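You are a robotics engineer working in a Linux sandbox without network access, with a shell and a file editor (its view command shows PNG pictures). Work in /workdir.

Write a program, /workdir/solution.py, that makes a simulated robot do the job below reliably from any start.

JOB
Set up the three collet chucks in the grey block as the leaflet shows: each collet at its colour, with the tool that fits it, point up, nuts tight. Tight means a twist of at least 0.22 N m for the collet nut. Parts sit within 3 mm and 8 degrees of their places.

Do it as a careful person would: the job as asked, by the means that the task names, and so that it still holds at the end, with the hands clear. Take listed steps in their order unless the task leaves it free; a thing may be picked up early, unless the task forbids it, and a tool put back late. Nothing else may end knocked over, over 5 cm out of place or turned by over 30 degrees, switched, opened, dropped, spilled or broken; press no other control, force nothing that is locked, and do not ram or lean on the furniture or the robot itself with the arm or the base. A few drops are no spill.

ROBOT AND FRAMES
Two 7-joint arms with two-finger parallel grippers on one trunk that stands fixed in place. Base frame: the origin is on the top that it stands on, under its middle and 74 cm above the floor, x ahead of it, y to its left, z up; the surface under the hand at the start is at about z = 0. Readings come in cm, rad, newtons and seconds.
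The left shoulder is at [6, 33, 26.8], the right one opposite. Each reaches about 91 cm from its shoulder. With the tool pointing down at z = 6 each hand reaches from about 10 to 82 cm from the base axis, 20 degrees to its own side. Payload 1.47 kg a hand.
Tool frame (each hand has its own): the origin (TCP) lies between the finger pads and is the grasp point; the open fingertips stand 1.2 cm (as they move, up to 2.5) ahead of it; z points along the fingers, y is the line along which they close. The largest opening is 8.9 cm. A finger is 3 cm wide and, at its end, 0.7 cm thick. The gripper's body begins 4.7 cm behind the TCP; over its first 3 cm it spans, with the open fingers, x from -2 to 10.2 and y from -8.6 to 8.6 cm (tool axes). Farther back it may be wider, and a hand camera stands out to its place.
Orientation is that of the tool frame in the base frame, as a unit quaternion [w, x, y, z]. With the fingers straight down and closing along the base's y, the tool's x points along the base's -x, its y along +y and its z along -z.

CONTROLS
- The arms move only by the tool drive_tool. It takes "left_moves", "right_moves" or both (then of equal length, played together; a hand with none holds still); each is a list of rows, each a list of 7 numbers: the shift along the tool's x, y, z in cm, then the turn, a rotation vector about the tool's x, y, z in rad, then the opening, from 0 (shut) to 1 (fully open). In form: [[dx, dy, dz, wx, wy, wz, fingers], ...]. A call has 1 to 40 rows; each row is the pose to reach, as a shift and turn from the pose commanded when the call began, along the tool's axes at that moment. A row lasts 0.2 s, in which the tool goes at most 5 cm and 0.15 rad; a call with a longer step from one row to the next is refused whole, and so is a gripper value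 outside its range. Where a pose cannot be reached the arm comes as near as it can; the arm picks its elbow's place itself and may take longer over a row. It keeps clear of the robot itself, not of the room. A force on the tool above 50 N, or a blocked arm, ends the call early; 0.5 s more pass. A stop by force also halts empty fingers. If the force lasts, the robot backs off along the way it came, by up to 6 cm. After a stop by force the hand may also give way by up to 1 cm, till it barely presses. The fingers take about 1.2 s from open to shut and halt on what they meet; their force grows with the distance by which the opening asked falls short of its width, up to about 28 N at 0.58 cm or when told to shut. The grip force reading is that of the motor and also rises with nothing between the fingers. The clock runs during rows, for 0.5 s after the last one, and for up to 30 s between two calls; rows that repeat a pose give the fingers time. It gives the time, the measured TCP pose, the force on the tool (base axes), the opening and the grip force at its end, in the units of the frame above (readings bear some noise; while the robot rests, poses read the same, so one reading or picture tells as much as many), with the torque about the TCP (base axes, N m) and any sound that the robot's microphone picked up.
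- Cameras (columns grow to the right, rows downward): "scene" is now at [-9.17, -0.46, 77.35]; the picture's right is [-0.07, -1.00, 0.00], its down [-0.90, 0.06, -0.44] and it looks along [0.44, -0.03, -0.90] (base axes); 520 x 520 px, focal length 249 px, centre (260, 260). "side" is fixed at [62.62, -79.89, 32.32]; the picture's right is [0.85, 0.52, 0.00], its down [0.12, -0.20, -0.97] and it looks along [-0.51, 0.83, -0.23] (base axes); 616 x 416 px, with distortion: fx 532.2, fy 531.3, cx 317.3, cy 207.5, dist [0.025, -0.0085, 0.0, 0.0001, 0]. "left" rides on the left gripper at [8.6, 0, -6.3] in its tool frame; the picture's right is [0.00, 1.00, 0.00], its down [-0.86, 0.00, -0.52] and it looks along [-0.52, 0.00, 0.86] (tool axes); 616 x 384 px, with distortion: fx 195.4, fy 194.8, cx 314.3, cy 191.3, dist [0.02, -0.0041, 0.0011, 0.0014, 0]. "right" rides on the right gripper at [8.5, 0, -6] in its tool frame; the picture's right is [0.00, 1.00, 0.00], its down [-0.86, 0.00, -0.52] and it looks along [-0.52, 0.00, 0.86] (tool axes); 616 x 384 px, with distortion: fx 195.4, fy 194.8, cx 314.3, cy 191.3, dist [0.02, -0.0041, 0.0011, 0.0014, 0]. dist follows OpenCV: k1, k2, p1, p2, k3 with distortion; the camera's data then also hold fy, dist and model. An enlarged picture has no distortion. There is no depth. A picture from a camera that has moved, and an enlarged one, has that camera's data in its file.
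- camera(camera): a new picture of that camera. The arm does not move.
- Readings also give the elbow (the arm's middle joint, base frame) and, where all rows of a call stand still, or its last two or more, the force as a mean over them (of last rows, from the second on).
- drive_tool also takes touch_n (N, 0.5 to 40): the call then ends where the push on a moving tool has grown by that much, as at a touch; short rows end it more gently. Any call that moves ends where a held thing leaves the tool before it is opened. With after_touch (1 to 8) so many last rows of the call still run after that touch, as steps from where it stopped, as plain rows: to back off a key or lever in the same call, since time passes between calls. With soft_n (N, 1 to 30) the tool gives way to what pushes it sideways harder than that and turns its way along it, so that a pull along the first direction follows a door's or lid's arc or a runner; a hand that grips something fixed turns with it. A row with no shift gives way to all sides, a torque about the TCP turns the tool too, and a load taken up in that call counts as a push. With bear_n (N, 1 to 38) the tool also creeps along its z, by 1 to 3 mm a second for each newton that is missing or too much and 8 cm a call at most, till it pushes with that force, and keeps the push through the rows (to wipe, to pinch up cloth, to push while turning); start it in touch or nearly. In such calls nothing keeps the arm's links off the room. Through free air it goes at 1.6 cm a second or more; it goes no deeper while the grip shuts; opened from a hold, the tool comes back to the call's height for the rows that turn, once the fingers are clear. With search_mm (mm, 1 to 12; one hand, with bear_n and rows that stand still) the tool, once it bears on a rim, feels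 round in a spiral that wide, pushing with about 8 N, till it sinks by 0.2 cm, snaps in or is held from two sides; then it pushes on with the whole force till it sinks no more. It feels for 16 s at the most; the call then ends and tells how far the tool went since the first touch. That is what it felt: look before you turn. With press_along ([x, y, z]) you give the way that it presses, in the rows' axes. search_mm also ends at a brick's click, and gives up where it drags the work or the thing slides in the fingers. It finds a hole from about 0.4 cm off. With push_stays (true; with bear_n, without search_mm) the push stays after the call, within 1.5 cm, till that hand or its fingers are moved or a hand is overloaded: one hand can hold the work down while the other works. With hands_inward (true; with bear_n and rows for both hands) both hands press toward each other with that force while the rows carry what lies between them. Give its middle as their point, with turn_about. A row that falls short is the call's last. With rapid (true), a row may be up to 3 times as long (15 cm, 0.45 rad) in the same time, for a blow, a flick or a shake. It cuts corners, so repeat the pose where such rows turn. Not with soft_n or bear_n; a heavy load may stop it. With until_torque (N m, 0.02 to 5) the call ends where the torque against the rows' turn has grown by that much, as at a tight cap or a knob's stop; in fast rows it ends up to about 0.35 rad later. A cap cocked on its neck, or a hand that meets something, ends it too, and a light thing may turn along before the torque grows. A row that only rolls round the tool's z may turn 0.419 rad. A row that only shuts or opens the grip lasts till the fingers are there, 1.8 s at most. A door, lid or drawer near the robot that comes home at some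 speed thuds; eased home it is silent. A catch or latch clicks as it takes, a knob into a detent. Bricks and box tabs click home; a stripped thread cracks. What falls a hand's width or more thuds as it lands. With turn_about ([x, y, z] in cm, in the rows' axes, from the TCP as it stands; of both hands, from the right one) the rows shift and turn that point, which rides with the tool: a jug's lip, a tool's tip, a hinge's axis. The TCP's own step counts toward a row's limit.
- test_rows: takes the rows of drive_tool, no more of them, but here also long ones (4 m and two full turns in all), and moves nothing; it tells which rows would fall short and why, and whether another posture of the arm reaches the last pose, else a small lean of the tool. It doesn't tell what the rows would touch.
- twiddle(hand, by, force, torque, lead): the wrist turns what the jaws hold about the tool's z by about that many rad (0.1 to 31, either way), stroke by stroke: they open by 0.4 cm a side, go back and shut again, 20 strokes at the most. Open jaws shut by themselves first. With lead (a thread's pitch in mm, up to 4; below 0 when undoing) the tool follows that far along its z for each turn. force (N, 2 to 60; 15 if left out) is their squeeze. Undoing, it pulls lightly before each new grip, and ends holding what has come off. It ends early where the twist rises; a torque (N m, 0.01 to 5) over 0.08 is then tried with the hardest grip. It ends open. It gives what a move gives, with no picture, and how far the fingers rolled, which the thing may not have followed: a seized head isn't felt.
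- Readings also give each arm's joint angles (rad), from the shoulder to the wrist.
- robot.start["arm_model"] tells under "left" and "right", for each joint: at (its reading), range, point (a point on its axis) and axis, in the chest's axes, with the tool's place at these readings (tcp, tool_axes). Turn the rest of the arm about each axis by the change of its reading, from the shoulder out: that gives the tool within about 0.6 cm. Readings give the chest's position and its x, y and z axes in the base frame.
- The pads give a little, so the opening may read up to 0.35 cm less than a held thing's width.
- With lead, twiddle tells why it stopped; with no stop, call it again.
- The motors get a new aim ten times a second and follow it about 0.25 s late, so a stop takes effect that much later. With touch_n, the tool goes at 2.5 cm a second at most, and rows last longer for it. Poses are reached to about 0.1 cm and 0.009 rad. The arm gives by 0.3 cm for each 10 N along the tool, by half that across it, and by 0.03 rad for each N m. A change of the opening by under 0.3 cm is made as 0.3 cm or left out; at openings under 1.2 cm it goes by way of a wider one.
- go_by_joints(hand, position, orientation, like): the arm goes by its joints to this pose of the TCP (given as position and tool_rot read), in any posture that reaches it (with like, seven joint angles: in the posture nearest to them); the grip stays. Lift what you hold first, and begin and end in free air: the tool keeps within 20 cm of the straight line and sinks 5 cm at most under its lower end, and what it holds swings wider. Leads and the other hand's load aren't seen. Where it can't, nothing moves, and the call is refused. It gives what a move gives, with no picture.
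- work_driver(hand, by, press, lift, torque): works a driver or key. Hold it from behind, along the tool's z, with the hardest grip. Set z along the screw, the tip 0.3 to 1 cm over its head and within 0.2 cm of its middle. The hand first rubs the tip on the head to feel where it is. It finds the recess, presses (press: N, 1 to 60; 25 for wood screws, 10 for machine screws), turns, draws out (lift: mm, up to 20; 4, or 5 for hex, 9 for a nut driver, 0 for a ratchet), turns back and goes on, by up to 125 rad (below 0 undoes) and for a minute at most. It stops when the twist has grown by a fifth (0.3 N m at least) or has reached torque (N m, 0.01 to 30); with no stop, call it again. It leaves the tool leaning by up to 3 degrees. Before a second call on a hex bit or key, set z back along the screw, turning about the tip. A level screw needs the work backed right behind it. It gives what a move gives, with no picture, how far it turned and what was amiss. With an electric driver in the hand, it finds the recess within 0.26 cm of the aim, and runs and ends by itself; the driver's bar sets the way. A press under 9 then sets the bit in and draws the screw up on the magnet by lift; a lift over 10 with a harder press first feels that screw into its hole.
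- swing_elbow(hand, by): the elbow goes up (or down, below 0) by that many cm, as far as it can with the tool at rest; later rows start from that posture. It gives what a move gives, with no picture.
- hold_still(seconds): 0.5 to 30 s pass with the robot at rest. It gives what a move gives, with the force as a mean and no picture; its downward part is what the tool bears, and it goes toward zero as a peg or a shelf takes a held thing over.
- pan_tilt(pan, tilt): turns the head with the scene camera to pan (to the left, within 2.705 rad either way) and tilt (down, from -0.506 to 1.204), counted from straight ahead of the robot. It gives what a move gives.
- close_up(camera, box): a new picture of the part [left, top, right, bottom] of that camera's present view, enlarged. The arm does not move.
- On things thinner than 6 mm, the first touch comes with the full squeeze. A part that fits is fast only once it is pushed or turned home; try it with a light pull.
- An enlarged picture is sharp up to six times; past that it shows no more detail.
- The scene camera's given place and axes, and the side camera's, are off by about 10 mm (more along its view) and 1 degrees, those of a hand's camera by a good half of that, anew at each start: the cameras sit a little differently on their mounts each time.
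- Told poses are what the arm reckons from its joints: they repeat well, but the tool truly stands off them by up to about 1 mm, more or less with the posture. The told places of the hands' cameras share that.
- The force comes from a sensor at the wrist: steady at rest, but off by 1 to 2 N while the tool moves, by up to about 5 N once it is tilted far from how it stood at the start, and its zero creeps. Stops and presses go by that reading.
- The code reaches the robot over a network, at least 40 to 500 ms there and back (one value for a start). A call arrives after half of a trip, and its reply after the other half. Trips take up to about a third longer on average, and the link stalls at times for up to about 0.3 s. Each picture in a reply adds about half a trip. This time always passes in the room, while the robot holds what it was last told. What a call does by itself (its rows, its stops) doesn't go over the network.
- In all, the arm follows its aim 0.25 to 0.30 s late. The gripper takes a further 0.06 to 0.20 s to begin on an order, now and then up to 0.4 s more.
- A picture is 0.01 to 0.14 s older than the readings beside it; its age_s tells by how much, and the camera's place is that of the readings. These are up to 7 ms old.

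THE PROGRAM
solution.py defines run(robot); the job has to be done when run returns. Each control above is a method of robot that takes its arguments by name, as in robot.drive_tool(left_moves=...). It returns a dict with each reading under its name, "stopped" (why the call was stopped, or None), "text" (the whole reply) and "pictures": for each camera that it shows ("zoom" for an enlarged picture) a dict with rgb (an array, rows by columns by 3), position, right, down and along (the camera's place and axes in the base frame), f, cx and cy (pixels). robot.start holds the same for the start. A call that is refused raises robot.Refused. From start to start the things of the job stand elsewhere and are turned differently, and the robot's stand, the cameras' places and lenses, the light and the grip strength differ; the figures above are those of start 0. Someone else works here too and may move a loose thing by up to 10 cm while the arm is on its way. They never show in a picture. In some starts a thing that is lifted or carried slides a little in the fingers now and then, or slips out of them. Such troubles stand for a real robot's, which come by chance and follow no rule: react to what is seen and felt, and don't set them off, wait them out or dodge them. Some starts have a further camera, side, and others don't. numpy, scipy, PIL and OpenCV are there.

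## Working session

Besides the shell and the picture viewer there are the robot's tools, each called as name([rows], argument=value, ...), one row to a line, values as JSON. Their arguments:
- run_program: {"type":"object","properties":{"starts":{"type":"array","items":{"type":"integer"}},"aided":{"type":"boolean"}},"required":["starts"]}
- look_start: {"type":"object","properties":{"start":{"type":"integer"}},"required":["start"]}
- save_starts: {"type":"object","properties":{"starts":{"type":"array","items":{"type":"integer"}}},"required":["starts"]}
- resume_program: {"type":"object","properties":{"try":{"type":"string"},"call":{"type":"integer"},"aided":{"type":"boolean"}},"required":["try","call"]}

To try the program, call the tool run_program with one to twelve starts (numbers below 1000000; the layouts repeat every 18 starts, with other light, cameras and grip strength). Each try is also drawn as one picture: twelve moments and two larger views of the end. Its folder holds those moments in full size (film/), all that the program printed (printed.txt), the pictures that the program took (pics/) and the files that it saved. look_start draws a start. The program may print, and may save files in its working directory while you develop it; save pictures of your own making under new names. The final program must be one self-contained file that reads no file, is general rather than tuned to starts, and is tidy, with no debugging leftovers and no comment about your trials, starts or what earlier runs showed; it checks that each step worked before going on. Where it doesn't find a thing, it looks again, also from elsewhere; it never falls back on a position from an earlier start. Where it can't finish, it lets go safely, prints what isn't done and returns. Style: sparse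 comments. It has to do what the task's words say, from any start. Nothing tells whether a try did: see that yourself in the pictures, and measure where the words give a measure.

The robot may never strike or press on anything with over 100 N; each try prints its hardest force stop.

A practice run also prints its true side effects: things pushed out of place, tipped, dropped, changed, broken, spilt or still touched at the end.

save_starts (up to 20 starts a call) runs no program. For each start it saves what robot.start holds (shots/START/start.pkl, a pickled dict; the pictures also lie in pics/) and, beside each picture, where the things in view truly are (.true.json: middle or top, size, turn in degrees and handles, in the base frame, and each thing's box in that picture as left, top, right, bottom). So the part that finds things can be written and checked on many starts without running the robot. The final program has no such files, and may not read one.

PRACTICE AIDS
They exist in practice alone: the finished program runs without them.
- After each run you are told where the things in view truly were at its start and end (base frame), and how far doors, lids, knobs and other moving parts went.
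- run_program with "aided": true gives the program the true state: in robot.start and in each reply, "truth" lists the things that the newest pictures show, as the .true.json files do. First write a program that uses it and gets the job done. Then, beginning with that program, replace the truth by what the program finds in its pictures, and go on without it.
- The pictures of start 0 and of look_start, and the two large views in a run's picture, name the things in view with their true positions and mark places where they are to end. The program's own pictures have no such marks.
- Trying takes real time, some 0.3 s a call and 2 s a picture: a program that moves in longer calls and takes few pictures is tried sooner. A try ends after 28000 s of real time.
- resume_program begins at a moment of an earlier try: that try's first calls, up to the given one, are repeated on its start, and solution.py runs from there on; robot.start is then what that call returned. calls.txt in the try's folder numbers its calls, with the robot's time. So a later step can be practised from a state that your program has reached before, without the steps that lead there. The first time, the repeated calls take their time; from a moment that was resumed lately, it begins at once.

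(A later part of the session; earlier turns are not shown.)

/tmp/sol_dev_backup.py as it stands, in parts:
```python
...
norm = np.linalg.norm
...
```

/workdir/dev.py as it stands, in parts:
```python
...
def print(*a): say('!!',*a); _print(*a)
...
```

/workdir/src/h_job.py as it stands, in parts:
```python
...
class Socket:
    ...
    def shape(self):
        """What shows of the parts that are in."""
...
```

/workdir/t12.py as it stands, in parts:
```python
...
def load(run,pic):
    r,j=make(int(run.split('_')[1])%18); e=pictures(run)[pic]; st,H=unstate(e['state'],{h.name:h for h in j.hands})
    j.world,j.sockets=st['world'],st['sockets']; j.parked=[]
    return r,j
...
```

run_program(starts=[312,313,314,315,316,317,318,319,320,321,322,323])

```text
start 312: the program ran to its end; ended at 1163 s after 384 calls; force stops 0; side effects: none; picture: runs/061_start312/film.png
truly, at the start (base frame, cm): collet chuck middle [14.9, 21.7, 2.1], turned -119.0 degrees; red collet middle [17.6, -40.6, 1.7], turned 27.0 degrees; gold drill middle [36.7, -33.1, 4.9], turned -72.0 degrees; collet chuck middle [28.4, 6.3, 4.8], turned 23.0 degrees; blue collet middle [17.5, -50.2, 1.7], turned -7.0 degrees; silver reamer middle [38.2, -37.7, 4.9], turned -72.0 degrees; collet chuck middle [32.0, -7.5, 4.8], turned -98.0 degrees; yellow collet middle [4.2, -19.7, 1.7], turned 110.0 degrees; black tap middle [35.2, -28.5, 4.9], turned -72.0 degrees; collet nut middle [28.0, -32.7, 1.0], turned 98.0 degrees; collet nut middle [22.9, -40.7, 1.0], turned -6.0 degrees; collet nut middle [26.7, -52.7, 1.0], turned 160.0 degrees; collet chuck leaflet middle [55.5, -12.3, 13.3], turned -97.0 degrees; drill block middle [36.7, -33.1, 1.5], turned -72.0 degrees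; chuck carrier block middle [15.4, 7.4, 2.7], turned -81.0 degrees
truly, at the end (base frame, cm): collet chuck middle [22.0, -27.5, 5.4], turned 88.0 degrees; red collet middle [22.0, -12.4, 9.5], turned 99.0 degrees; gold drill middle [22.0, -12.4, 11.0], turned -21.0 degrees; collet chuck middle [22.0, -20.0, 5.4], turned 88.0 degrees; blue collet middle [22.0, -20.0, 9.5], turned 66.0 degrees; silver reamer middle [22.0, -19.9, 11.0], turned -48.0 degrees; collet chuck middle [22.0, -12.5, 5.4], turned -92.0 degrees; yellow collet middle [22.0, -27.4, 9.5], turned 58.0 degrees; black tap middle [22.1, -27.4, 11.0], turned -58.0 degrees; collet nut middle [22.0, -12.5, 10.6], turned 129.0 degrees; collet nut middle [22.0, -19.9, 10.6], turned 20.0 degrees; collet nut middle [22.0, -27.5, 10.6], turned -172.0 degrees
red: the chuck is not where it was
yellow: the chuck slipped out of the fingers
yellow: the chuck slipped out of the fingers
blue: the blue collet is not where it was
All three chucks are set up.

start 313: the program ran to its end; ended at 1786 s after 588 calls; force stops 0; side effects: none; picture: runs/061_start313/film.png
truly, at the start (base frame, cm): collet chuck middle [37.6, 27.7, 4.8], turned 177.0 degrees; red collet middle [7.1, -24.9, 1.7], turned -93.0 degrees; gold drill middle [39.5, -39.2, 4.9], turned -101.0 degrees; collet chuck middle [32.1, 6.2, 4.8], turned -87.0 degrees; blue collet middle [18.5, -41.8, 1.7], turned 134.0 degrees; silver reamer middle [38.5, -43.9, 4.9], turned -101.0 degrees; collet chuck middle [18.7, 8.4, 2.2], turned -98.0 degrees; yellow collet middle [18.3, -33.4, 1.7], turned -15.0 degrees; black tap middle [40.4, -34.5, 4.9], turned -101.0 degrees; collet nut middle [33.1, -24.3, 1.0],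 turned 175.0 degrees; collet nut middle [26.4, -31.6, 1.0], turned 99.0 degrees; collet nut middle [33.0, -54.7, 1.0], turned 42.0 degrees; collet chuck leaflet middle [58.0, -7.7, 13.3], turned -92.0 degrees; drill block middle [39.5, -39.2, 1.5], turned -101.0 degrees; chuck carrier block middle [25.5, 19.0, 2.7], turned -90.0 degrees
truly, at the end (base frame, cm): collet chuck middle [22.0, -17.5, 5.4], turned 88.0 degrees; red collet middle [22.0, -2.5, 9.5], turned -166.0 degrees; gold drill middle [22.0, -2.5, 11.0], turned -47.0 degrees; collet chuck middle [22.0, -10.0, 5.4], turned -92.0 degrees; blue collet middle [22.0, -10.0, 9.5], turned 177.0 degrees; silver reamer middle [22.0, -10.0, 11.0], turned -48.0 degrees; collet chuck middle [22.0, -2.5, 5.4], turned -92.0 degrees; yellow collet middle [22.0, -17.5, 9.5], turned 12.0 degrees; black tap middle [22.0, -17.5, 11.0], turned -64.0 degrees; collet nut middle [22.0, -17.5, 10.6], turned 22.0 degrees; collet nut middle [22.0, -2.5, 10.6], turned 103.0 degrees; collet nut middle [22.0, -10.0, 10.6], turned 102.0 degrees
red: the chuck has to be set in again
red: the red collet was not found
red: the red collet is not in its place
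red: the red collet could not be gripped where it was
red: the red collet could not be gripped where it was
blue: the blue collet is not where it was
red: the nut slipped out of the fingers
yellow: the nut has to be taken anew for the yellow place
All three chucks are set up.

start 314: the program ran to its end; ended at 964 s after 290 calls; force stops 0; side effects: none; picture: runs/061_start314/film.png
truly, at the start (base frame, cm): collet chuck middle [37.3, 25.8, 4.8], turned 168.0 degrees; red collet middle [35.2, -32.2, 1.7], turned -137.0 degrees; gold drill middle [44.5, -28.1, 4.9], turned -102.0 degrees; collet chuck middle [35.4, 17.1, 4.8], turned -130.0 degrees; blue collet middle [18.1, -45.6, 1.7], turned -76.0 degrees; silver reamer middle [43.5, -32.8, 4.9], turned -102.0 degrees; collet chuck middle [24.9, 5.1, 5.4], turned -95.0 degrees; yellow collet middle [17.4, -28.6, 1.7], turned 61.0 degrees; black tap middle [45.5, -23.4, 4.9], turned -102.0 degrees; collet nut middle [34.5, -21.3, 1.0], turned 95.0 degrees; collet nut middle [28.5, -39.0, 1.0], turned 122.0 degrees; collet nut middle [37.5, -53.5, 1.0], turned -64.0 degrees; collet chuck leaflet middle [60.2, -19.0, 13.3], turned -91.0 degrees; drill block middle [44.5, -28.1, 1.5], turned -102.0 degrees; chuck carrier block middle [25.5, 11.9, 2.7], turned -95.0 degrees
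truly, at the end (base frame, cm): collet chuck middle [27.0, -22.5, 5.4], turned 88.0 degrees; red collet middle [27.0, -7.5, 9.5], turned -109.0 degrees; gold drill middle [27.0, -7.5, 11.0], turned -62.0 degrees; collet chuck middle [27.0, -15.0, 5.4], turned -92.0 degrees; blue collet middle [27.0, -15.0, 9.5], turned -32.0 degrees; silver reamer middle [27.0, -15.0, 11.0], turned -62.0 degrees; collet chuck middle [27.0, -7.5, 5.4], turned -92.0 degrees; yellow collet middle [27.0, -22.5, 9.5], turned 58.0 degrees; black tap middle [27.0, -22.5, 11.0], turned -75.0 degrees; collet nut middle [27.0, -7.5, 10.6], turned 98.0 degrees; collet nut middle [27.0, -15.0, 10.6], turned 152.0 degrees; collet nut middle [27.0, -22.5, 10.6], turned -32.0 degrees
All three chucks are set up.

start 315: the program ran to its end; ended at 912 s after 299 calls; force stops 0; side effects: none; picture: runs/061_start315/film.png
truly, at the start (base frame, cm): collet chuck middle [13.2, 24.1, 4.8], turned 143.0 degrees; red collet middle [16.9, -23.1, 1.7], turned -3.0 degrees; gold drill middle [48.5, -31.4, 4.9], turned -95.0 degrees; collet chuck middle [47.1, 5.6, 4.8], turned 12.0 degrees; blue collet middle [27.7, -43.0, 1.7], turned -162.0 degrees; silver reamer middle [48.1, -36.2, 4.9], turned -95.0 degrees; collet chuck middle [38.5, 2.5, 4.8], turned 135.0 degrees; yellow collet middle [19.8, -29.1, 1.7], turned 45.0 degrees; black tap middle [48.9, -26.7, 4.9], turned -95.0 degrees; collet nut middle [36.4, -27.0, 1.0], turned 30.0 degrees; collet nut middle [41.6, -39.1, 1.0], turned -99.0 degrees; collet nut middle [23.0, -52.6, 1.0], turned -126.0 degrees; chuck carrier block middle [30.5, 14.0, 2.7], turned -90.0 degrees; drill block middle [48.5, -31.4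, 1.5], turned -95.0 degrees; collet chuck leaflet middle [64.6, -10.1, 13.3], turned -91.0 degrees
truly, at the end (base frame, cm): collet chuck middle [27.0, -22.5, 5.4], turned -92.0 degrees; gold drill middle [27.0, -7.4, 11.0], turned -45.0 degrees; collet chuck middle [27.0, -15.0, 5.4], turned 88.0 degrees; blue collet middle [27.0, -15.0, 9.5], turned -138.0 degrees; silver reamer middle [27.0, -15.0, 11.0], turned -63.0 degrees; collet chuck middle [27.0, -7.5, 5.4], turned 88.0 degrees; yellow collet middle [27.0, -22.5, 9.5], turned 36.0 degrees; black tap middle [27.1, -22.5, 11.0], turned -85.0 degrees; collet nut middle [27.0, -7.5, 10.6], turned 65.0 degrees; collet nut middle [27.0, -15.0, 10.6], turned -83.0 degrees; collet nut middle [27.0, -22.5, 10.6], turned -84.0 degrees
yellow: the nut is not where it was
All three chucks are set up.

start 316: the program ran to its end; ended at 1064 s after 350 calls; force stops 0; side effects: none; picture: runs/061_start316/film.png
truly, at the start (base frame, cm): collet chuck middle [23.5, 40.6, 5.4], turned -82.0 degrees; red collet middle [4.9, -12.2, 1.7], turned -134.0 degrees; gold drill middle [44.2, -21.3, 4.9], turned -74.0 degrees; collet chuck middle [39.7, 25.1, 4.8], turned -105.0 degrees; blue collet middle [7.8, -20.1, 1.7], turned -74.0 degrees; silver reamer middle [45.6, -25.9, 4.9], turned -74.0 degrees; collet chuck middle [22.7, 18.6, 2.3], turned 93.0 degrees; yellow collet middle [14.3, -5.6, 1.7], turned -118.0 degrees; black tap middle [42.9, -16.7, 4.9], turned -74.0 degrees; collet nut middle [40.3, -6.7, 1.0], turned 97.0 degrees; collet nut middle [27.9, -23.3, 1.0], turned -139.0 degrees; collet nut middle [35.6, -37.1, 1.0], turned -161.0 degrees; collet chuck leaflet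 middle [55.7, 12.9, 13.3], turned -93.0 degrees; chuck carrier block middle [24.4, 33.9, 2.7], turned -82.0 degrees; drill block middle [44.2, -21.3, 1.5], turned -74.0 degrees
truly, at the end (base frame, cm): collet chuck middle [27.0, -2.5, 5.4], turned -92.0 degrees; red collet middle [27.0, 12.5, 9.5], turned -106.0 degrees; gold drill middle [27.0, 12.5, 11.0], turned -17.0 degrees; collet chuck middle [27.0, 5.0, 5.4], turned -92.0 degrees; blue collet middle [27.0, 5.0, 9.5], turned -61.0 degrees; silver reamer middle [27.0, 4.9, 11.0], turned -31.0 degrees; collet chuck middle [27.0, 12.5, 5.4], turned 88.0 degrees; yellow collet middle [27.0, -2.5, 9.5], turned -110.0 degrees; black tap middle [27.0, -2.5, 11.0], turned -51.0 degrees; collet nut middle [27.0, 12.5, 10.6], turned 119.0 degrees; collet nut middle [27.0, 5.0, 10.6], turned -87.0 degrees; collet nut middle [27.0, -2.5, 10.6], turned 170.0 degrees
red: the fingers met something at the chuck
blue: the fingers did not close on the blue collet
yellow: the nut slipped out of the fingers
yellow: a part has been moved
yellow: the nut has to be taken anew for the yellow place
All three chucks are set up.

start 317: the program ran to its end; ended at 1080 s after 339 calls; force stops 0; side effects: none; picture: runs/061_start317/film.png
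truly, at the start (base frame, cm): collet chuck middle [18.0, 24.3, 2.2], turned -102.0 degrees; red collet middle [21.5, -41.3, 1.7], turned -81.0 degrees; gold drill middle [38.4, -29.7, 4.9], turned -97.0 degrees; collet chuck middle [36.0, 14.2, 4.8], turned 6.0 degrees; blue collet middle [26.7, -47.4, 1.7], turned 83.0 degrees; silver reamer middle [37.8, -34.5, 4.9], turned -97.0 degrees; collet chuck middle [37.4, 0.7, 2.2], turned -45.0 degrees; yellow collet middle [15.3, -22.8, 1.7], turned 50.0 degrees; black tap middle [39.0, -25.0, 4.9], turned -97.0 degrees; collet nut middle [19.4, -29.0, 1.0], turned -63.0 degrees; collet nut middle [31.4, -46.1, 1.0], turned -177.0 degrees; collet nut middle [32.6, -52.6, 1.0], turned -142.0 degrees; collet chuck leaflet middle [56.0, -21.3, 13.3], turned -83.0 degrees; drill block middle [38.4, -29.7, 1.5], turned -97.0 degrees; chuck carrier block middle [27.9, 15.5, 2.7], turned -85.0 degrees
truly, at the end (base frame, cm): collet chuck middle [27.0, -15.0, 5.4], turned 88.0 degrees; red collet middle [27.0, -7.5, 9.5], turned -46.0 degrees; gold drill middle [27.1, -7.5, 11.0], turned -65.0 degrees; collet chuck middle [27.0, -22.5, 5.4], turned 88.0 degrees; blue collet middle [27.0, -15.0, 9.5], turned -131.0 degrees; silver reamer middle [27.0, -15.1, 11.0], turned -58.0 degrees; collet chuck middle [27.0, -7.5, 5.4], turned -92.0 degrees; yellow collet middle [27.0, -22.4, 9.5], turned 54.0 degrees; black tap middle [27.0, -22.4, 11.0], turned -77.0 degrees; collet nut middle [27.0, -7.5, 10.6], turned -35.0 degrees; collet nut middle [27.0, -15.0, 10.6], turned -150.0 degrees; collet nut middle [27.0, -22.4, 10.6], turned -108.0 degrees
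blue: something is in the way to the chuck
blue: the chuck has to be set in again
All three chucks are set up.

start 318: the program ran to its end; ended at 1033 s after 349 calls; force stops 0; side effects: none; picture: runs/061_start318/film.png
truly, at the start (base frame, cm): collet chuck middle [41.9, 26.2, 4.8], turned 27.0 degrees; red collet middle [26.8, -34.5, 1.7], turned -102.0 degrees; gold drill middle [47.1, -30.6, 4.9], turned -79.0 degrees; collet chuck middle [39.6, 14.6, 4.8], turned 26.0 degrees; blue collet middle [15.4, -40.7, 1.7], turned 96.0 degrees; silver reamer middle [48.0, -35.3, 4.9], turned -79.0 degrees; collet chuck middle [20.2, 2.9, 5.4], turned -113.0 degrees; yellow collet middle [13.5, -24.5, 1.7], turned -63.0 degrees; black tap middle [46.2, -25.8, 4.9], turned -79.0 degrees; collet nut middle [38.6, -18.1, 1.0], turned 132.0 degrees; collet nut middle [38.3, -33.8, 1.0], turned -164.0 degrees; collet nut middle [43.4, -48.5, 1.0], turned -2.0 degrees; chuck carrier block middle [22.9, 9.1, 2.7], turned -113.0 degrees; collet chuck leaflet middle [63.8, -17.8, 13.3], turned -93.0 degrees; drill block middle [47.1, -30.6, 1.5], turned -79.0 degrees
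truly, at the end (base frame, cm): collet chuck middle [27.0, -22.5, 5.4], turned 88.0 degrees; red collet middle [27.1, -7.5, 9.5], turned -94.0 degrees; gold drill middle [27.0, -7.5, 11.0], turned -44.0 degrees; collet chuck middle [27.0, -15.0, 5.4], turned 88.0 degrees; blue collet middle [27.0, -15.0, 9.5], turned 171.0 degrees; silver reamer middle [26.9, -15.0, 11.0], turned -63.0 degrees; collet chuck middle [27.0, -7.5, 5.4], turned -92.0 degrees; yellow collet middle [27.0, -22.5, 9.5], turned -61.0 degrees; black tap middle [27.0, -22.5, 11.0], turned -77.0 degrees; collet nut middle [27.0, -7.5, 10.6], turned 149.0 degrees; collet nut middle [27.0, -22.5, 10.6], turned 14.0 degrees; collet nut middle [27.0, -15.0, 10.6], turned 41.0 degrees
yellow: the yellow collet is not where it was
blue: the nut slipped out of the fingers
blue: the nut is not in its place
yellow: a part has been moved
yellow: the nut has to be taken anew for the yellow place
All three chucks are set up.

start 319: the program ran to its end; ended at 977 s after 336 calls; force stops 0; side effects: none; picture: runs/061_start319/film.png
truly, at the start (base frame, cm): collet chuck middle [43.1, 21.7, 4.8], turned -163.0 degrees; red collet middle [16.6, -25.7, 1.7], turned -105.0 degrees; gold drill middle [42.1, -28.1, 4.9], turned -100.0 degrees; collet chuck middle [35.8, 22.7, 4.8], turned 84.0 degrees; blue collet middle [31.9, -26.1, 1.7], turned -31.0 degrees; silver reamer middle [41.3, -32.8, 4.9], turned -100.0 degrees; collet chuck middle [41.0, 4.5, 4.8], turned -134.0 degrees; yellow collet middle [16.8, -12.7, 1.7], turned 119.0 degrees; black tap middle [42.9, -23.4, 4.9], turned -100.0 degrees; collet nut middle [37.3, -15.4, 1.0], turned 122.0 degrees; collet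 nut middle [26.2, -30.3, 1.0], turned -60.0 degrees; collet nut middle [19.5, -46.6, 1.0], turned -19.0 degrees; collet chuck leaflet middle [62.9, -15.2, 13.3], turned -93.0 degrees; drill block middle [42.1, -28.1, 1.5], turned -100.0 degrees; chuck carrier block middle [30.5, 24.0, 2.7], turned -90.0 degrees
truly, at the end (base frame, cm): collet chuck middle [27.0, -12.5, 5.4], turned 88.0 degrees; red collet middle [27.0, 2.5, 9.5], turned -105.0 degrees; gold drill middle [27.0, 2.5, 11.0], turned -46.0 degrees; collet chuck middle [27.0, -5.0, 5.4], turned 88.0 degrees; blue collet middle [27.0, -5.0, 9.5], turned 19.0 degrees; silver reamer middle [27.0, -5.0, 11.0], turned -63.0 degrees; collet chuck middle [27.0, 2.5, 5.4], turned -92.0 degrees; yellow collet middle [27.0, -12.5, 9.5], turned 118.0 degrees; black tap middle [27.0, -12.5, 11.0], turned -113.0 degrees; collet nut middle [27.0, 2.5, 10.6], turned 141.0 degrees; collet nut middle [27.0, -5.0, 10.6], turned -28.0 degrees; collet nut middle [27.0, -12.5, 10.6], turned 29.0 degrees
yellow: the chuck slipped out of the fingers
yellow: the chuck has to be set in again
yellow: the black tap slipped out of the fingers
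yellow: a part has been moved
All three chucks are set up.

start 320: the program ran to its end; ended at 1022 s after 304 calls; force stops 0; side effects: none; picture: runs/061_start320/film.png
truly, at the start (base frame, cm): collet chuck middle [29.6, 32.9, 4.8], turned -85.0 degrees; red collet middle [8.2, -18.8, 1.7], turned -177.0 degrees; gold drill middle [39.0, -29.8, 4.9], turned -74.0 degrees; collet chuck middle [25.2, 23.4, 4.8], turned 27.0 degrees; blue collet middle [21.7, -36.0, 1.7], turned 90.0 degrees; silver reamer middle [40.4, -34.4, 4.9], turned -74.0 degrees; collet chuck middle [49.7, 5.5, 2.3], turned -59.0 degrees; yellow collet middle [18.9, -23.2, 1.7], turned -117.0 degrees; black tap middle [37.7, -25.1, 4.9], turned -74.0 degrees; collet nut middle [29.0, -29.0, 1.0], turned -134.0 degrees; collet nut middle [28.5, -41.3, 1.0], turned 25.0 degrees; collet nut middle [19.9, -45.2, 1.0], turned 112.0 degrees; chuck carrier block middle [42.0, 8.1, 2.7], turned -88.0 degrees; collet chuck leaflet middle [65.6, -12.7, 13.3], turned -90.0 degrees; drill block middle [39.0, -29.8, 1.5], turned -74.0 degrees
truly, at the end (base frame, cm): collet chuck middle [27.0, -17.5, 5.4], turned 88.0 degrees; gold drill middle [27.0, -2.5, 11.0], turned -32.0 degrees; collet chuck middle [27.0, -10.0, 5.4], turned 89.0 degrees; blue collet middle [27.0, -10.0, 9.5], turned 133.0 degrees; silver reamer middle [27.0, -10.0, 11.0], turned -31.0 degrees; collet chuck middle [27.0, -2.5, 5.4], turned 88.0 degrees; yellow collet middle [27.0, -17.5, 9.5], turned -101.0 degrees; black tap middle [27.0, -17.5, 11.0], turned -64.0 degrees; collet nut middle [27.0, -2.5, 10.6], turned -89.0 degrees; collet nut middle [27.0, -10.0, 10.6], turned 75.0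 degrees; collet nut middle [27.0, -17.5, 10.6], turned 156.0 degrees
yellow: the chuck slipped out of the fingers
All three chucks are set up.

start 321: the program ran to its end; ended at 1043 s after 345 calls; force stops 0; side effects: none; picture: runs/061_start321/film.png
truly, at the start (base frame, cm): collet chuck middle [51.3, 21.5, 4.8], turned 57.0 degrees; red collet middle [17.3, -16.3, 1.7], turned -145.0 degrees; gold drill middle [45.4, -27.4, 4.9], turned -76.0 degrees; collet chuck middle [40.9, 8.0, 4.8], turned -153.0 degrees; blue collet middle [32.6, -40.3, 1.7], turned -168.0 degrees; silver reamer middle [46.5, -32.1, 4.9], turned -76.0 degrees; collet chuck middle [33.2, 6.0, 4.8], turned -135.0 degrees; yellow collet middle [16.1, -23.6, 1.7], turned 78.0 degrees; black tap middle [44.2, -22.8, 4.9], turned -76.0 degrees; collet nut middle [39.1, -12.9, 1.0], turned -103.0 degrees; collet nut middle [34.3, -29.0, 1.0], turned -70.0 degrees; collet nut middle [18.0, -35.2, 1.0], turned 30.0 degrees; chuck carrier block middle [30.5, 24.0, 2.7], turned -90.0 degrees; collet chuck leaflet middle [62.6, -13.9, 13.3], turned -85.0 degrees; drill block middle [45.4, -27.4, 1.5], turned -76.0 degrees
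truly, at the end (base frame, cm): collet chuck middle [27.0, -12.5, 5.4], turned 88.0 degrees; red collet middle [27.0, 2.5, 9.5], turned -133.0 degrees; gold drill middle [27.0, 2.5, 11.0], turned -32.0 degrees; collet chuck middle [27.0, -5.0, 5.4], turned 88.0 degrees; blue collet middle [27.0, -5.0, 9.5], turned -137.0 degrees; silver reamer middle [27.0, -5.0, 11.0], turned -32.0 degrees; collet chuck middle [27.0, 2.5, 5.4], turned 88.0 degrees; yellow collet middle [27.0, -12.5, 9.5], turned 80.0 degrees; black tap middle [27.0, -12.5, 11.0], turned 109.0 degrees; collet nut middle [27.0, 2.5, 10.6], turned -120.0 degrees; collet nut middle [27.0, -5.0, 10.6], turned -57.0 degrees; collet nut middle [27.0, -12.5, 10.6], turned 29.0 degrees
yellow: the chuck slipped out of the fingers
yellow: the chuck slipped out of the fingers
red: the red collet is not where it was
yellow: the black tap slipped out of the fingers
All three chucks are set up.

start 322: the program ran to its end; ended at 958 s after 319 calls; force stops 0; side effects: none; picture: runs/061_start322/film.png
truly, at the start (base frame, cm): collet chuck middle [43.6, 29.4, 4.8], turned 59.0 degrees; red collet middle [30.3, -33.4, 1.7], turned 109.0 degrees; gold drill middle [47.5, -28.1, 4.9], turned -69.0 degrees; collet chuck middle [48.3, 10.4, 4.8], turned -148.0 degrees; blue collet middle [15.1, -39.0, 1.7], turned 124.0 degrees; silver reamer middle [49.2, -32.6, 4.9], turned -69.0 degrees; collet chuck middle [26.2, 6.9, 2.3], turned -158.0 degrees; yellow collet middle [15.5, -25.9, 1.7], turned 138.0 degrees; black tap middle [45.8, -23.6, 4.9], turned -69.0 degrees; collet nut middle [17.4, -17.5, 1.0], turned -142.0 degrees; collet nut middle [30.8, -28.2, 1.0], turned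 -73.0 degrees; collet nut middle [35.6, -47.2, 1.0], turned -2.0 degrees; chuck carrier block middle [30.5, 19.3, 2.7], turned -90.0 degrees; collet chuck leaflet middle [64.0, -13.5, 13.3], turned -90.0 degrees; drill block middle [47.5, -28.1, 1.5], turned -69.0 degrees
truly, at the end (base frame, cm): collet chuck middle [27.0, -10.0, 5.4], turned 88.0 degrees; red collet middle [27.0, -2.5, 9.5], turned 140.0 degrees; gold drill middle [27.0, -2.5, 11.0], turned -22.0 degrees; collet chuck middle [27.0, -2.5, 5.4], turned -92.0 degrees; blue collet middle [27.0, -10.0, 9.5], turned 169.0 degrees; silver reamer middle [27.1, -10.0, 11.0], turned -16.0 degrees; collet chuck middle [27.0, -17.5, 5.4], turned -92.0 degrees; yellow collet middle [27.0, -17.5, 9.5], turned 137.0 degrees; black tap middle [27.0, -17.5, 11.0], turned -29.0 degrees; collet nut middle [27.0, -2.5, 10.6], turned -139.0 degrees; collet nut middle [27.0, -10.0, 10.6], turned -57.0 degrees; collet nut middle [27.0, -17.5, 10.6], turned 25.0 degrees
yellow: the chuck has to be taken anew for the yellow place
yellow: the chuck is not where it was
yellow: the chuck has to be set in again
All three chucks are set up.

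start 323: the program ran to its end; ended at 880 s after 289 calls; force stops 0; side effects: none; picture: runs/061_start323/film.png
truly, at the start (base frame, cm): collet chuck middle [22.4, 23.9, 4.8], turned -51.0 degrees; red collet middle [29.6, -41.2, 1.7], turned -3.0 degrees; gold drill middle [44.0, -37.5, 4.9], turned -94.0 degrees; collet chuck middle [43.8, 20.3, 4.8], turned 2.0 degrees; blue collet middle [26.7, -49.0, 1.7], turned -92.0 degrees; silver reamer middle [43.7, -42.3, 4.9], turned -94.0 degrees; collet chuck middle [45.0, 6.7, 4.8], turned -51.0 degrees; yellow collet middle [34.6, -18.9, 1.7], turned -37.0 degrees; black tap middle [44.4, -32.7, 4.9], turned -94.0 degrees; collet nut middle [38.7, -26.3, 1.0], turned -12.0 degrees; collet nut middle [35.8, -34.9, 1.0], turned 30.0 degrees; collet nut middle [24.5, -56.0, 1.0], turned -79.0 degrees; chuck carrier block middle [30.5, 14.0, 2.7], turned -90.0 degrees; collet chuck leaflet middle [64.6, -11.1, 13.3], turned -88.0 degrees; drill block middle [44.0, -37.5, 1.5], turned -94.0 degrees
truly, at the end (base frame, cm): collet chuck middle [27.0, -22.5, 5.4], turned -92.0 degrees; red collet middle [27.0, -7.5, 9.5], turned 43.0 degrees; gold drill middle [27.0, -7.5, 11.0], turned -47.0 degrees; collet chuck middle [27.0, -15.0, 5.4], turned 88.0 degrees; blue collet middle [27.0, -15.0, 9.5], turned 25.0 degrees; silver reamer middle [27.0, -15.0, 11.0], turned -43.0 degrees; collet chuck middle [27.0, -7.5, 5.4], turned -92.0 degrees; yellow collet middle [27.1, -22.5, 9.5], turned -30.0 degrees; black tap middle [27.0, -22.5, 11.0], turned -76.0 degrees; collet nut middle [27.0, -7.5, 10.6], turned 2.0 degrees; collet nut middle [27.0, -15.0, 10.6], turned 45.0 degrees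; collet nut middle [27.0, -22.5, 10.6], turned -35.0 degrees
All three chucks are set up.
```

View /workdir/runs/061_start315/film.png

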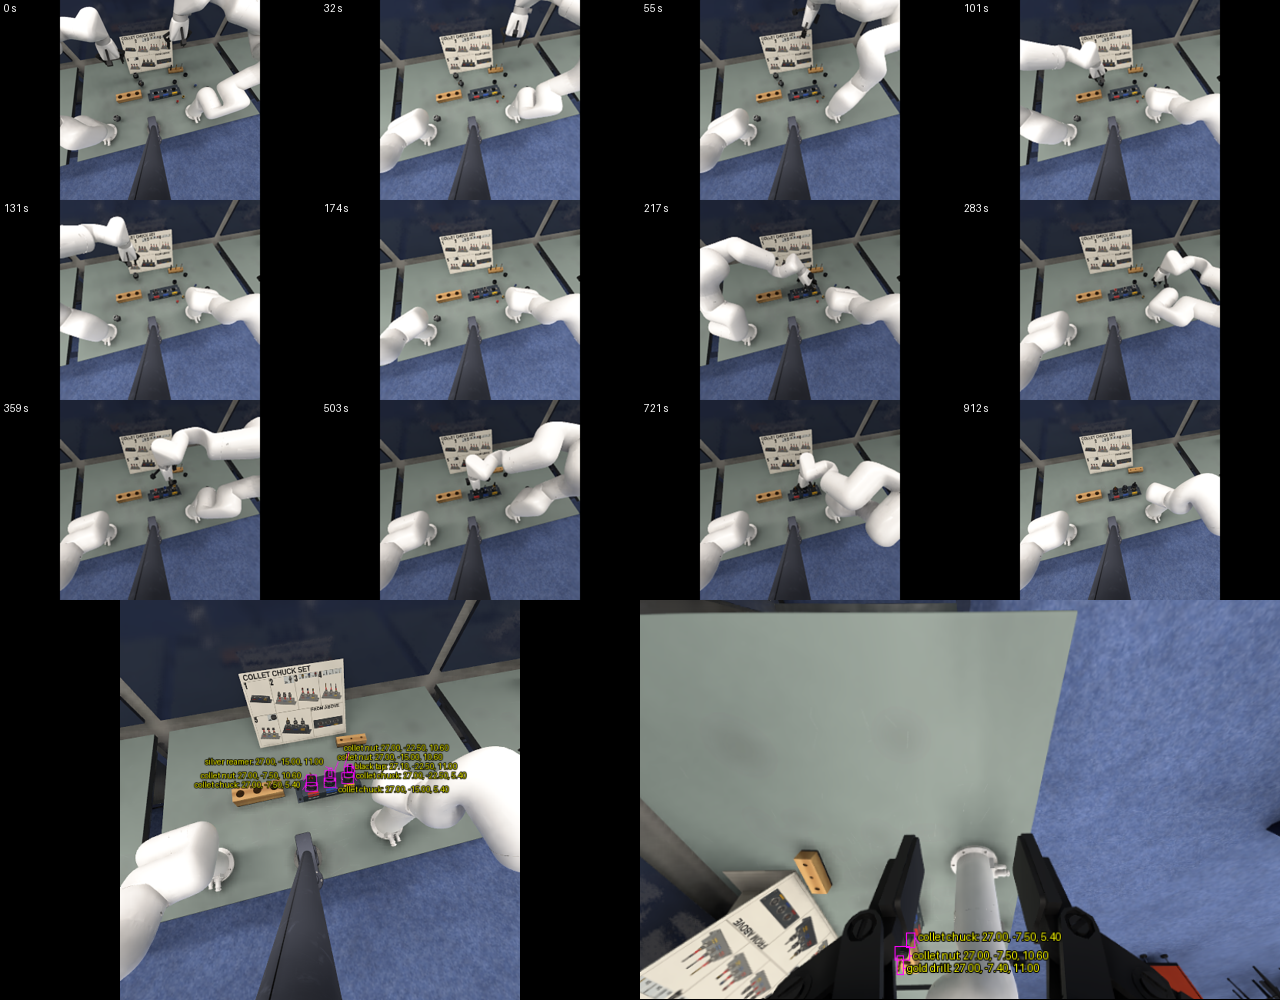

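```bash
cd /workdir && cat pm.py; ls runs/061_start315 runs/061_start315/film; ls runs/061_start315/pics | wc -l; cat runs/061_start315/printed.txt; tail -25 runs/061_start315/calls.txt
```

```text
"""pm.py RUN x y z [n]: crops round a point from the pictures of a try"""
import sys, json, glob, numpy as np, cv2
run=sys.argv[1]; P=np.array(list(map(float,sys.argv[2:5]))); lo=int(sys.argv[5]) if len(sys.argv)>5 else 0
out=[]
for f in sorted(glob.glob(f'runs/{run}/pics/*_zoom.json')):
    k=int(f.split('/')[-1][:3])
    if k<lo: continue
    j=json.load(open(f)); im=cv2.imread(f[:-5]+'.png')
    d=P-np.array(j['position']); x,y,z=[d@np.array(j[a]) for a in ('right','down','along')]
    if z<1: continue
    u,v=j['cx']+j['f']*x/z, j['cy']+j['f']*y/z
    if 0<u<im.shape[1] and 0<v<im.shape[0]:
        r=int(j['f']*10/z); 
        c=cv2.getRectSubPix(im,(2*r,2*r),(float(u),float(v))); c=cv2.resize(c,(250,250),interpolation=cv2.INTER_CUBIC)
        cv2.putText(c,f"{k} {np.round(j['position']).astype(int).tolist()}",(2,14),0,0.45,(0,255,255),1); out.append(c)
print(len(out))
out=out[:20]
while len(out)%5: out.append(np.zeros_like(out[0]))
cv2.imwrite('v/a.png',np.vstack([np.hstack(out[i:i+5]) for i in range(0,len(out),5)]))
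runs/061_start315:
calls.txt
film
film.png
pics
printed.txt
solution.py

runs/061_start315/film:
00_0s.png
01_32s.png
02_55s.png
03_101s.png
04_131s.png
05_174s.png
06_217s.png
07_283s.png
08_359s.png
09_503s.png
10_721s.png
11_912s.png
154
yellow: the nut is not where it was
All three chucks are set up.
275 786.4 s drive_tool
276 786.5 s close_up
277 792.8 s drive_tool
278 792.9 s close_up
279 796.3 s drive_tool
280 798.1 s drive_tool
281 801.4 s drive_tool
282 801.8 s test_rows
283 805.1 s drive_tool
284 805.2 s close_up
285 813.0 s drive_tool
286 814.6 s drive_tool
287 817.0 s drive_tool
288 817.1 s close_up
289 817.7 s test_rows
290 819.6 s drive_tool
291 820.8 s drive_tool
292 820.9 s close_up
293 825.7 s drive_tool
294 902.2 s twiddle
295 903.5 s drive_tool
296 905.9 s drive_tool
297 906.0 s close_up
298 906.5 s test_rows
299 911.8 s drive_tool
```

```bash
cd /workdir && cat > pm2.py <<'E'
import sys, json, glob, numpy as np, cv2
rows=[]
for spec in sys.argv[1:]:
    run,p=spec.split(':'); P=np.array(list(map(float,p.split(','))))
    out=[]
    for f in sorted(glob.glob(f'runs/{run}/pics/*_zoom.json')):
        k=int(f.split('/')[-1][:3])
        j=json.load(open(f)); d=P-np.array(j['position']); x,y,z=[d@np.array(j[a]) for a in ('right','down','along')]
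        if z<1 or np.linalg.norm(d)>26: continue
        im=cv2.imread(f[:-5]+'.png')
        u,v=j['cx']+j['f']*x/z, j['cy']+j['f']*y/z
        if 20<u<im.shape[1]-20 and 20<v<im.shape[0]-20:
            r=int(j['f']*5/z)
            c=cv2.getRectSubPix(im,(2*r,2*r),(float(u),float(v))); c=cv2.resize(c,(200,200),interpolation=cv2.INTER_CUBIC)
            cv2.putText(c,f"{run[-3:]} #{k}",(2,14),0,0.45,(0,255,255),1); out.append(c)
    print(run,len(out))
    idx=np.linspace(0,len(out)-1,14).round().astype(int) if len(out)>14 else range(len(out))
    out=[out[i] for i in idx]
    while len(out)%7: out.append(np.zeros_like(out[0]))
    rows+=[np.hstack(out[i:i+7]) for i in range(0,len(out),7)]
cv2.imwrite('v/a.png',np.vstack(rows))
E
python3 pm2.py 061_start315:27,-7.5,10.5 061_start320:27,-2.5,10.5
```

```text
061_start315 16
061_start320 15
```

View /workdir/v/a.png

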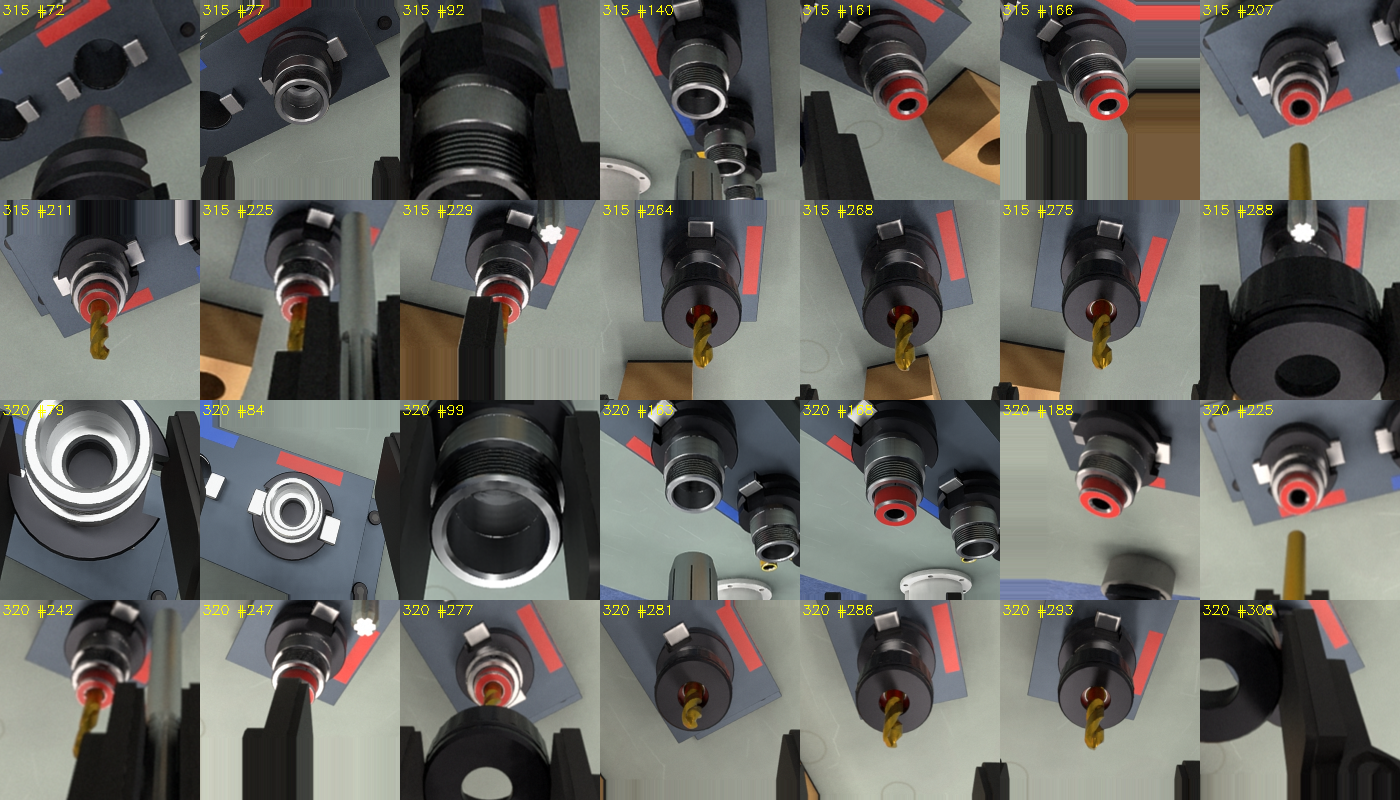

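```bash
cd /workdir && cat > pm3.py <<'E'
"""the last close pictures of each place in each try"""
import sys, json, glob, numpy as np, cv2
Y={312:(22,-20),313:(22,-10),314:(27,-15),315:(27,-15),316:(27,5),317:(27,-15),318:(27,-15),319:(27,-5),320:(27,-10),321:(27,-5),322:(27,-10),323:(27,-15)}
rows=[]
for s,(x0,y0) in Y.items():
    row=[]
    for dy in (7.5,0,-7.5):
        P=np.array([x0,y0+dy,13.0]); best=None
        for f in sorted(glob.glob(f'runs/061_start{s}/pics/*_zoom.json')):
            j=json.load(open(f)); d=P-np.array(j['position']); x,y,z=[d@np.array(j[a]) for a in ('right','down','along')]
            if z<1 or np.linalg.norm(d)>22: continue
            u,v=j['cx']+j['f']*x/z, j['cy']+j['f']*y/z
            im=cv2.imread(f[:-5]+'.png')
            if 0.3*im.shape[1]<u<0.7*im.shape[1] and 0.2*im.shape[0]<v<0.85*im.shape[0]:
                r=int(j['f']*3.6/z); best=cv2.resize(cv2.getRectSubPix(im,(2*r,2*r),(float(u),float(v))),(230,230),interpolation=cv2.INTER_CUBIC)
        best=np.zeros((230,230,3),np.uint8) if best is None else (255*(best/255.)**0.6).astype(np.uint8)
        cv2.putText(best,str(s),(2,14),0,0.5,(0,255,255),1); row.append(best)
    rows.append(np.hstack(row))
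cv2.imwrite('v/a.png',np.vstack([np.hstack(rows[i:i+2]) for i in range(0,12,2)]))
E
python3 pm3.py
```

```text
(no output)
```

View /workdir/v/a.png

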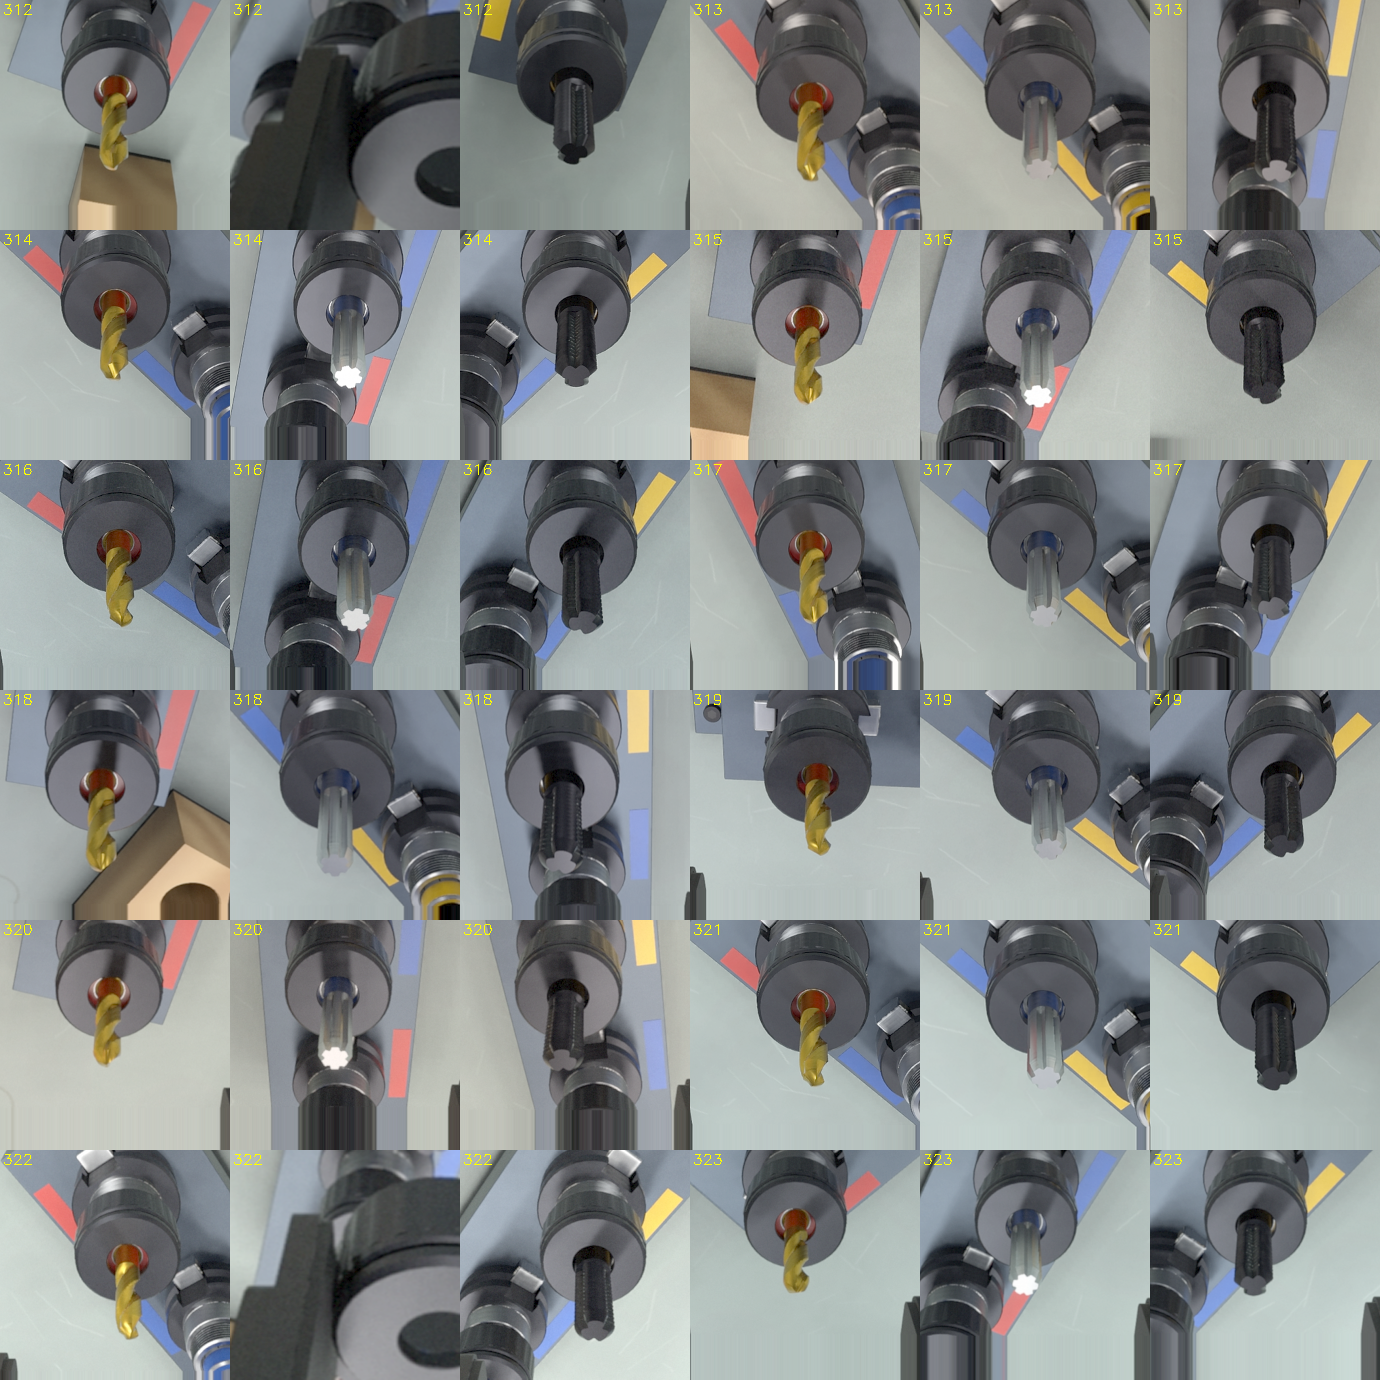

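```bash
cd /workdir && python3 pm2.py 061_start312:22,-20,12 061_start322:27,-10,12 && cp v/a.png v/b.png && python3 pm.py 061_start316 22.7 18.6 2.3 && cp v/a.png v/c.png && python3 pm.py 061_start317 37.4 0.7 2.2 && cp v/a.png v/d.png; grep -c twiddle runs/061_start3*/calls.txt
```

```text
061_start312 24
061_start322 22
26
13
runs/061_start312/calls.txt:6
runs/061_start313/calls.txt:4
runs/061_start314/calls.txt:6
runs/061_start315/calls.txt:5
runs/061_start316/calls.txt:5
runs/061_start317/calls.txt:4
runs/061_start318/calls.txt:5
runs/061_start319/calls.txt:5
runs/061_start320/calls.txt:6
runs/061_start321/calls.txt:3
runs/061_start322/calls.txt:4
runs/061_start323/calls.txt:6
```

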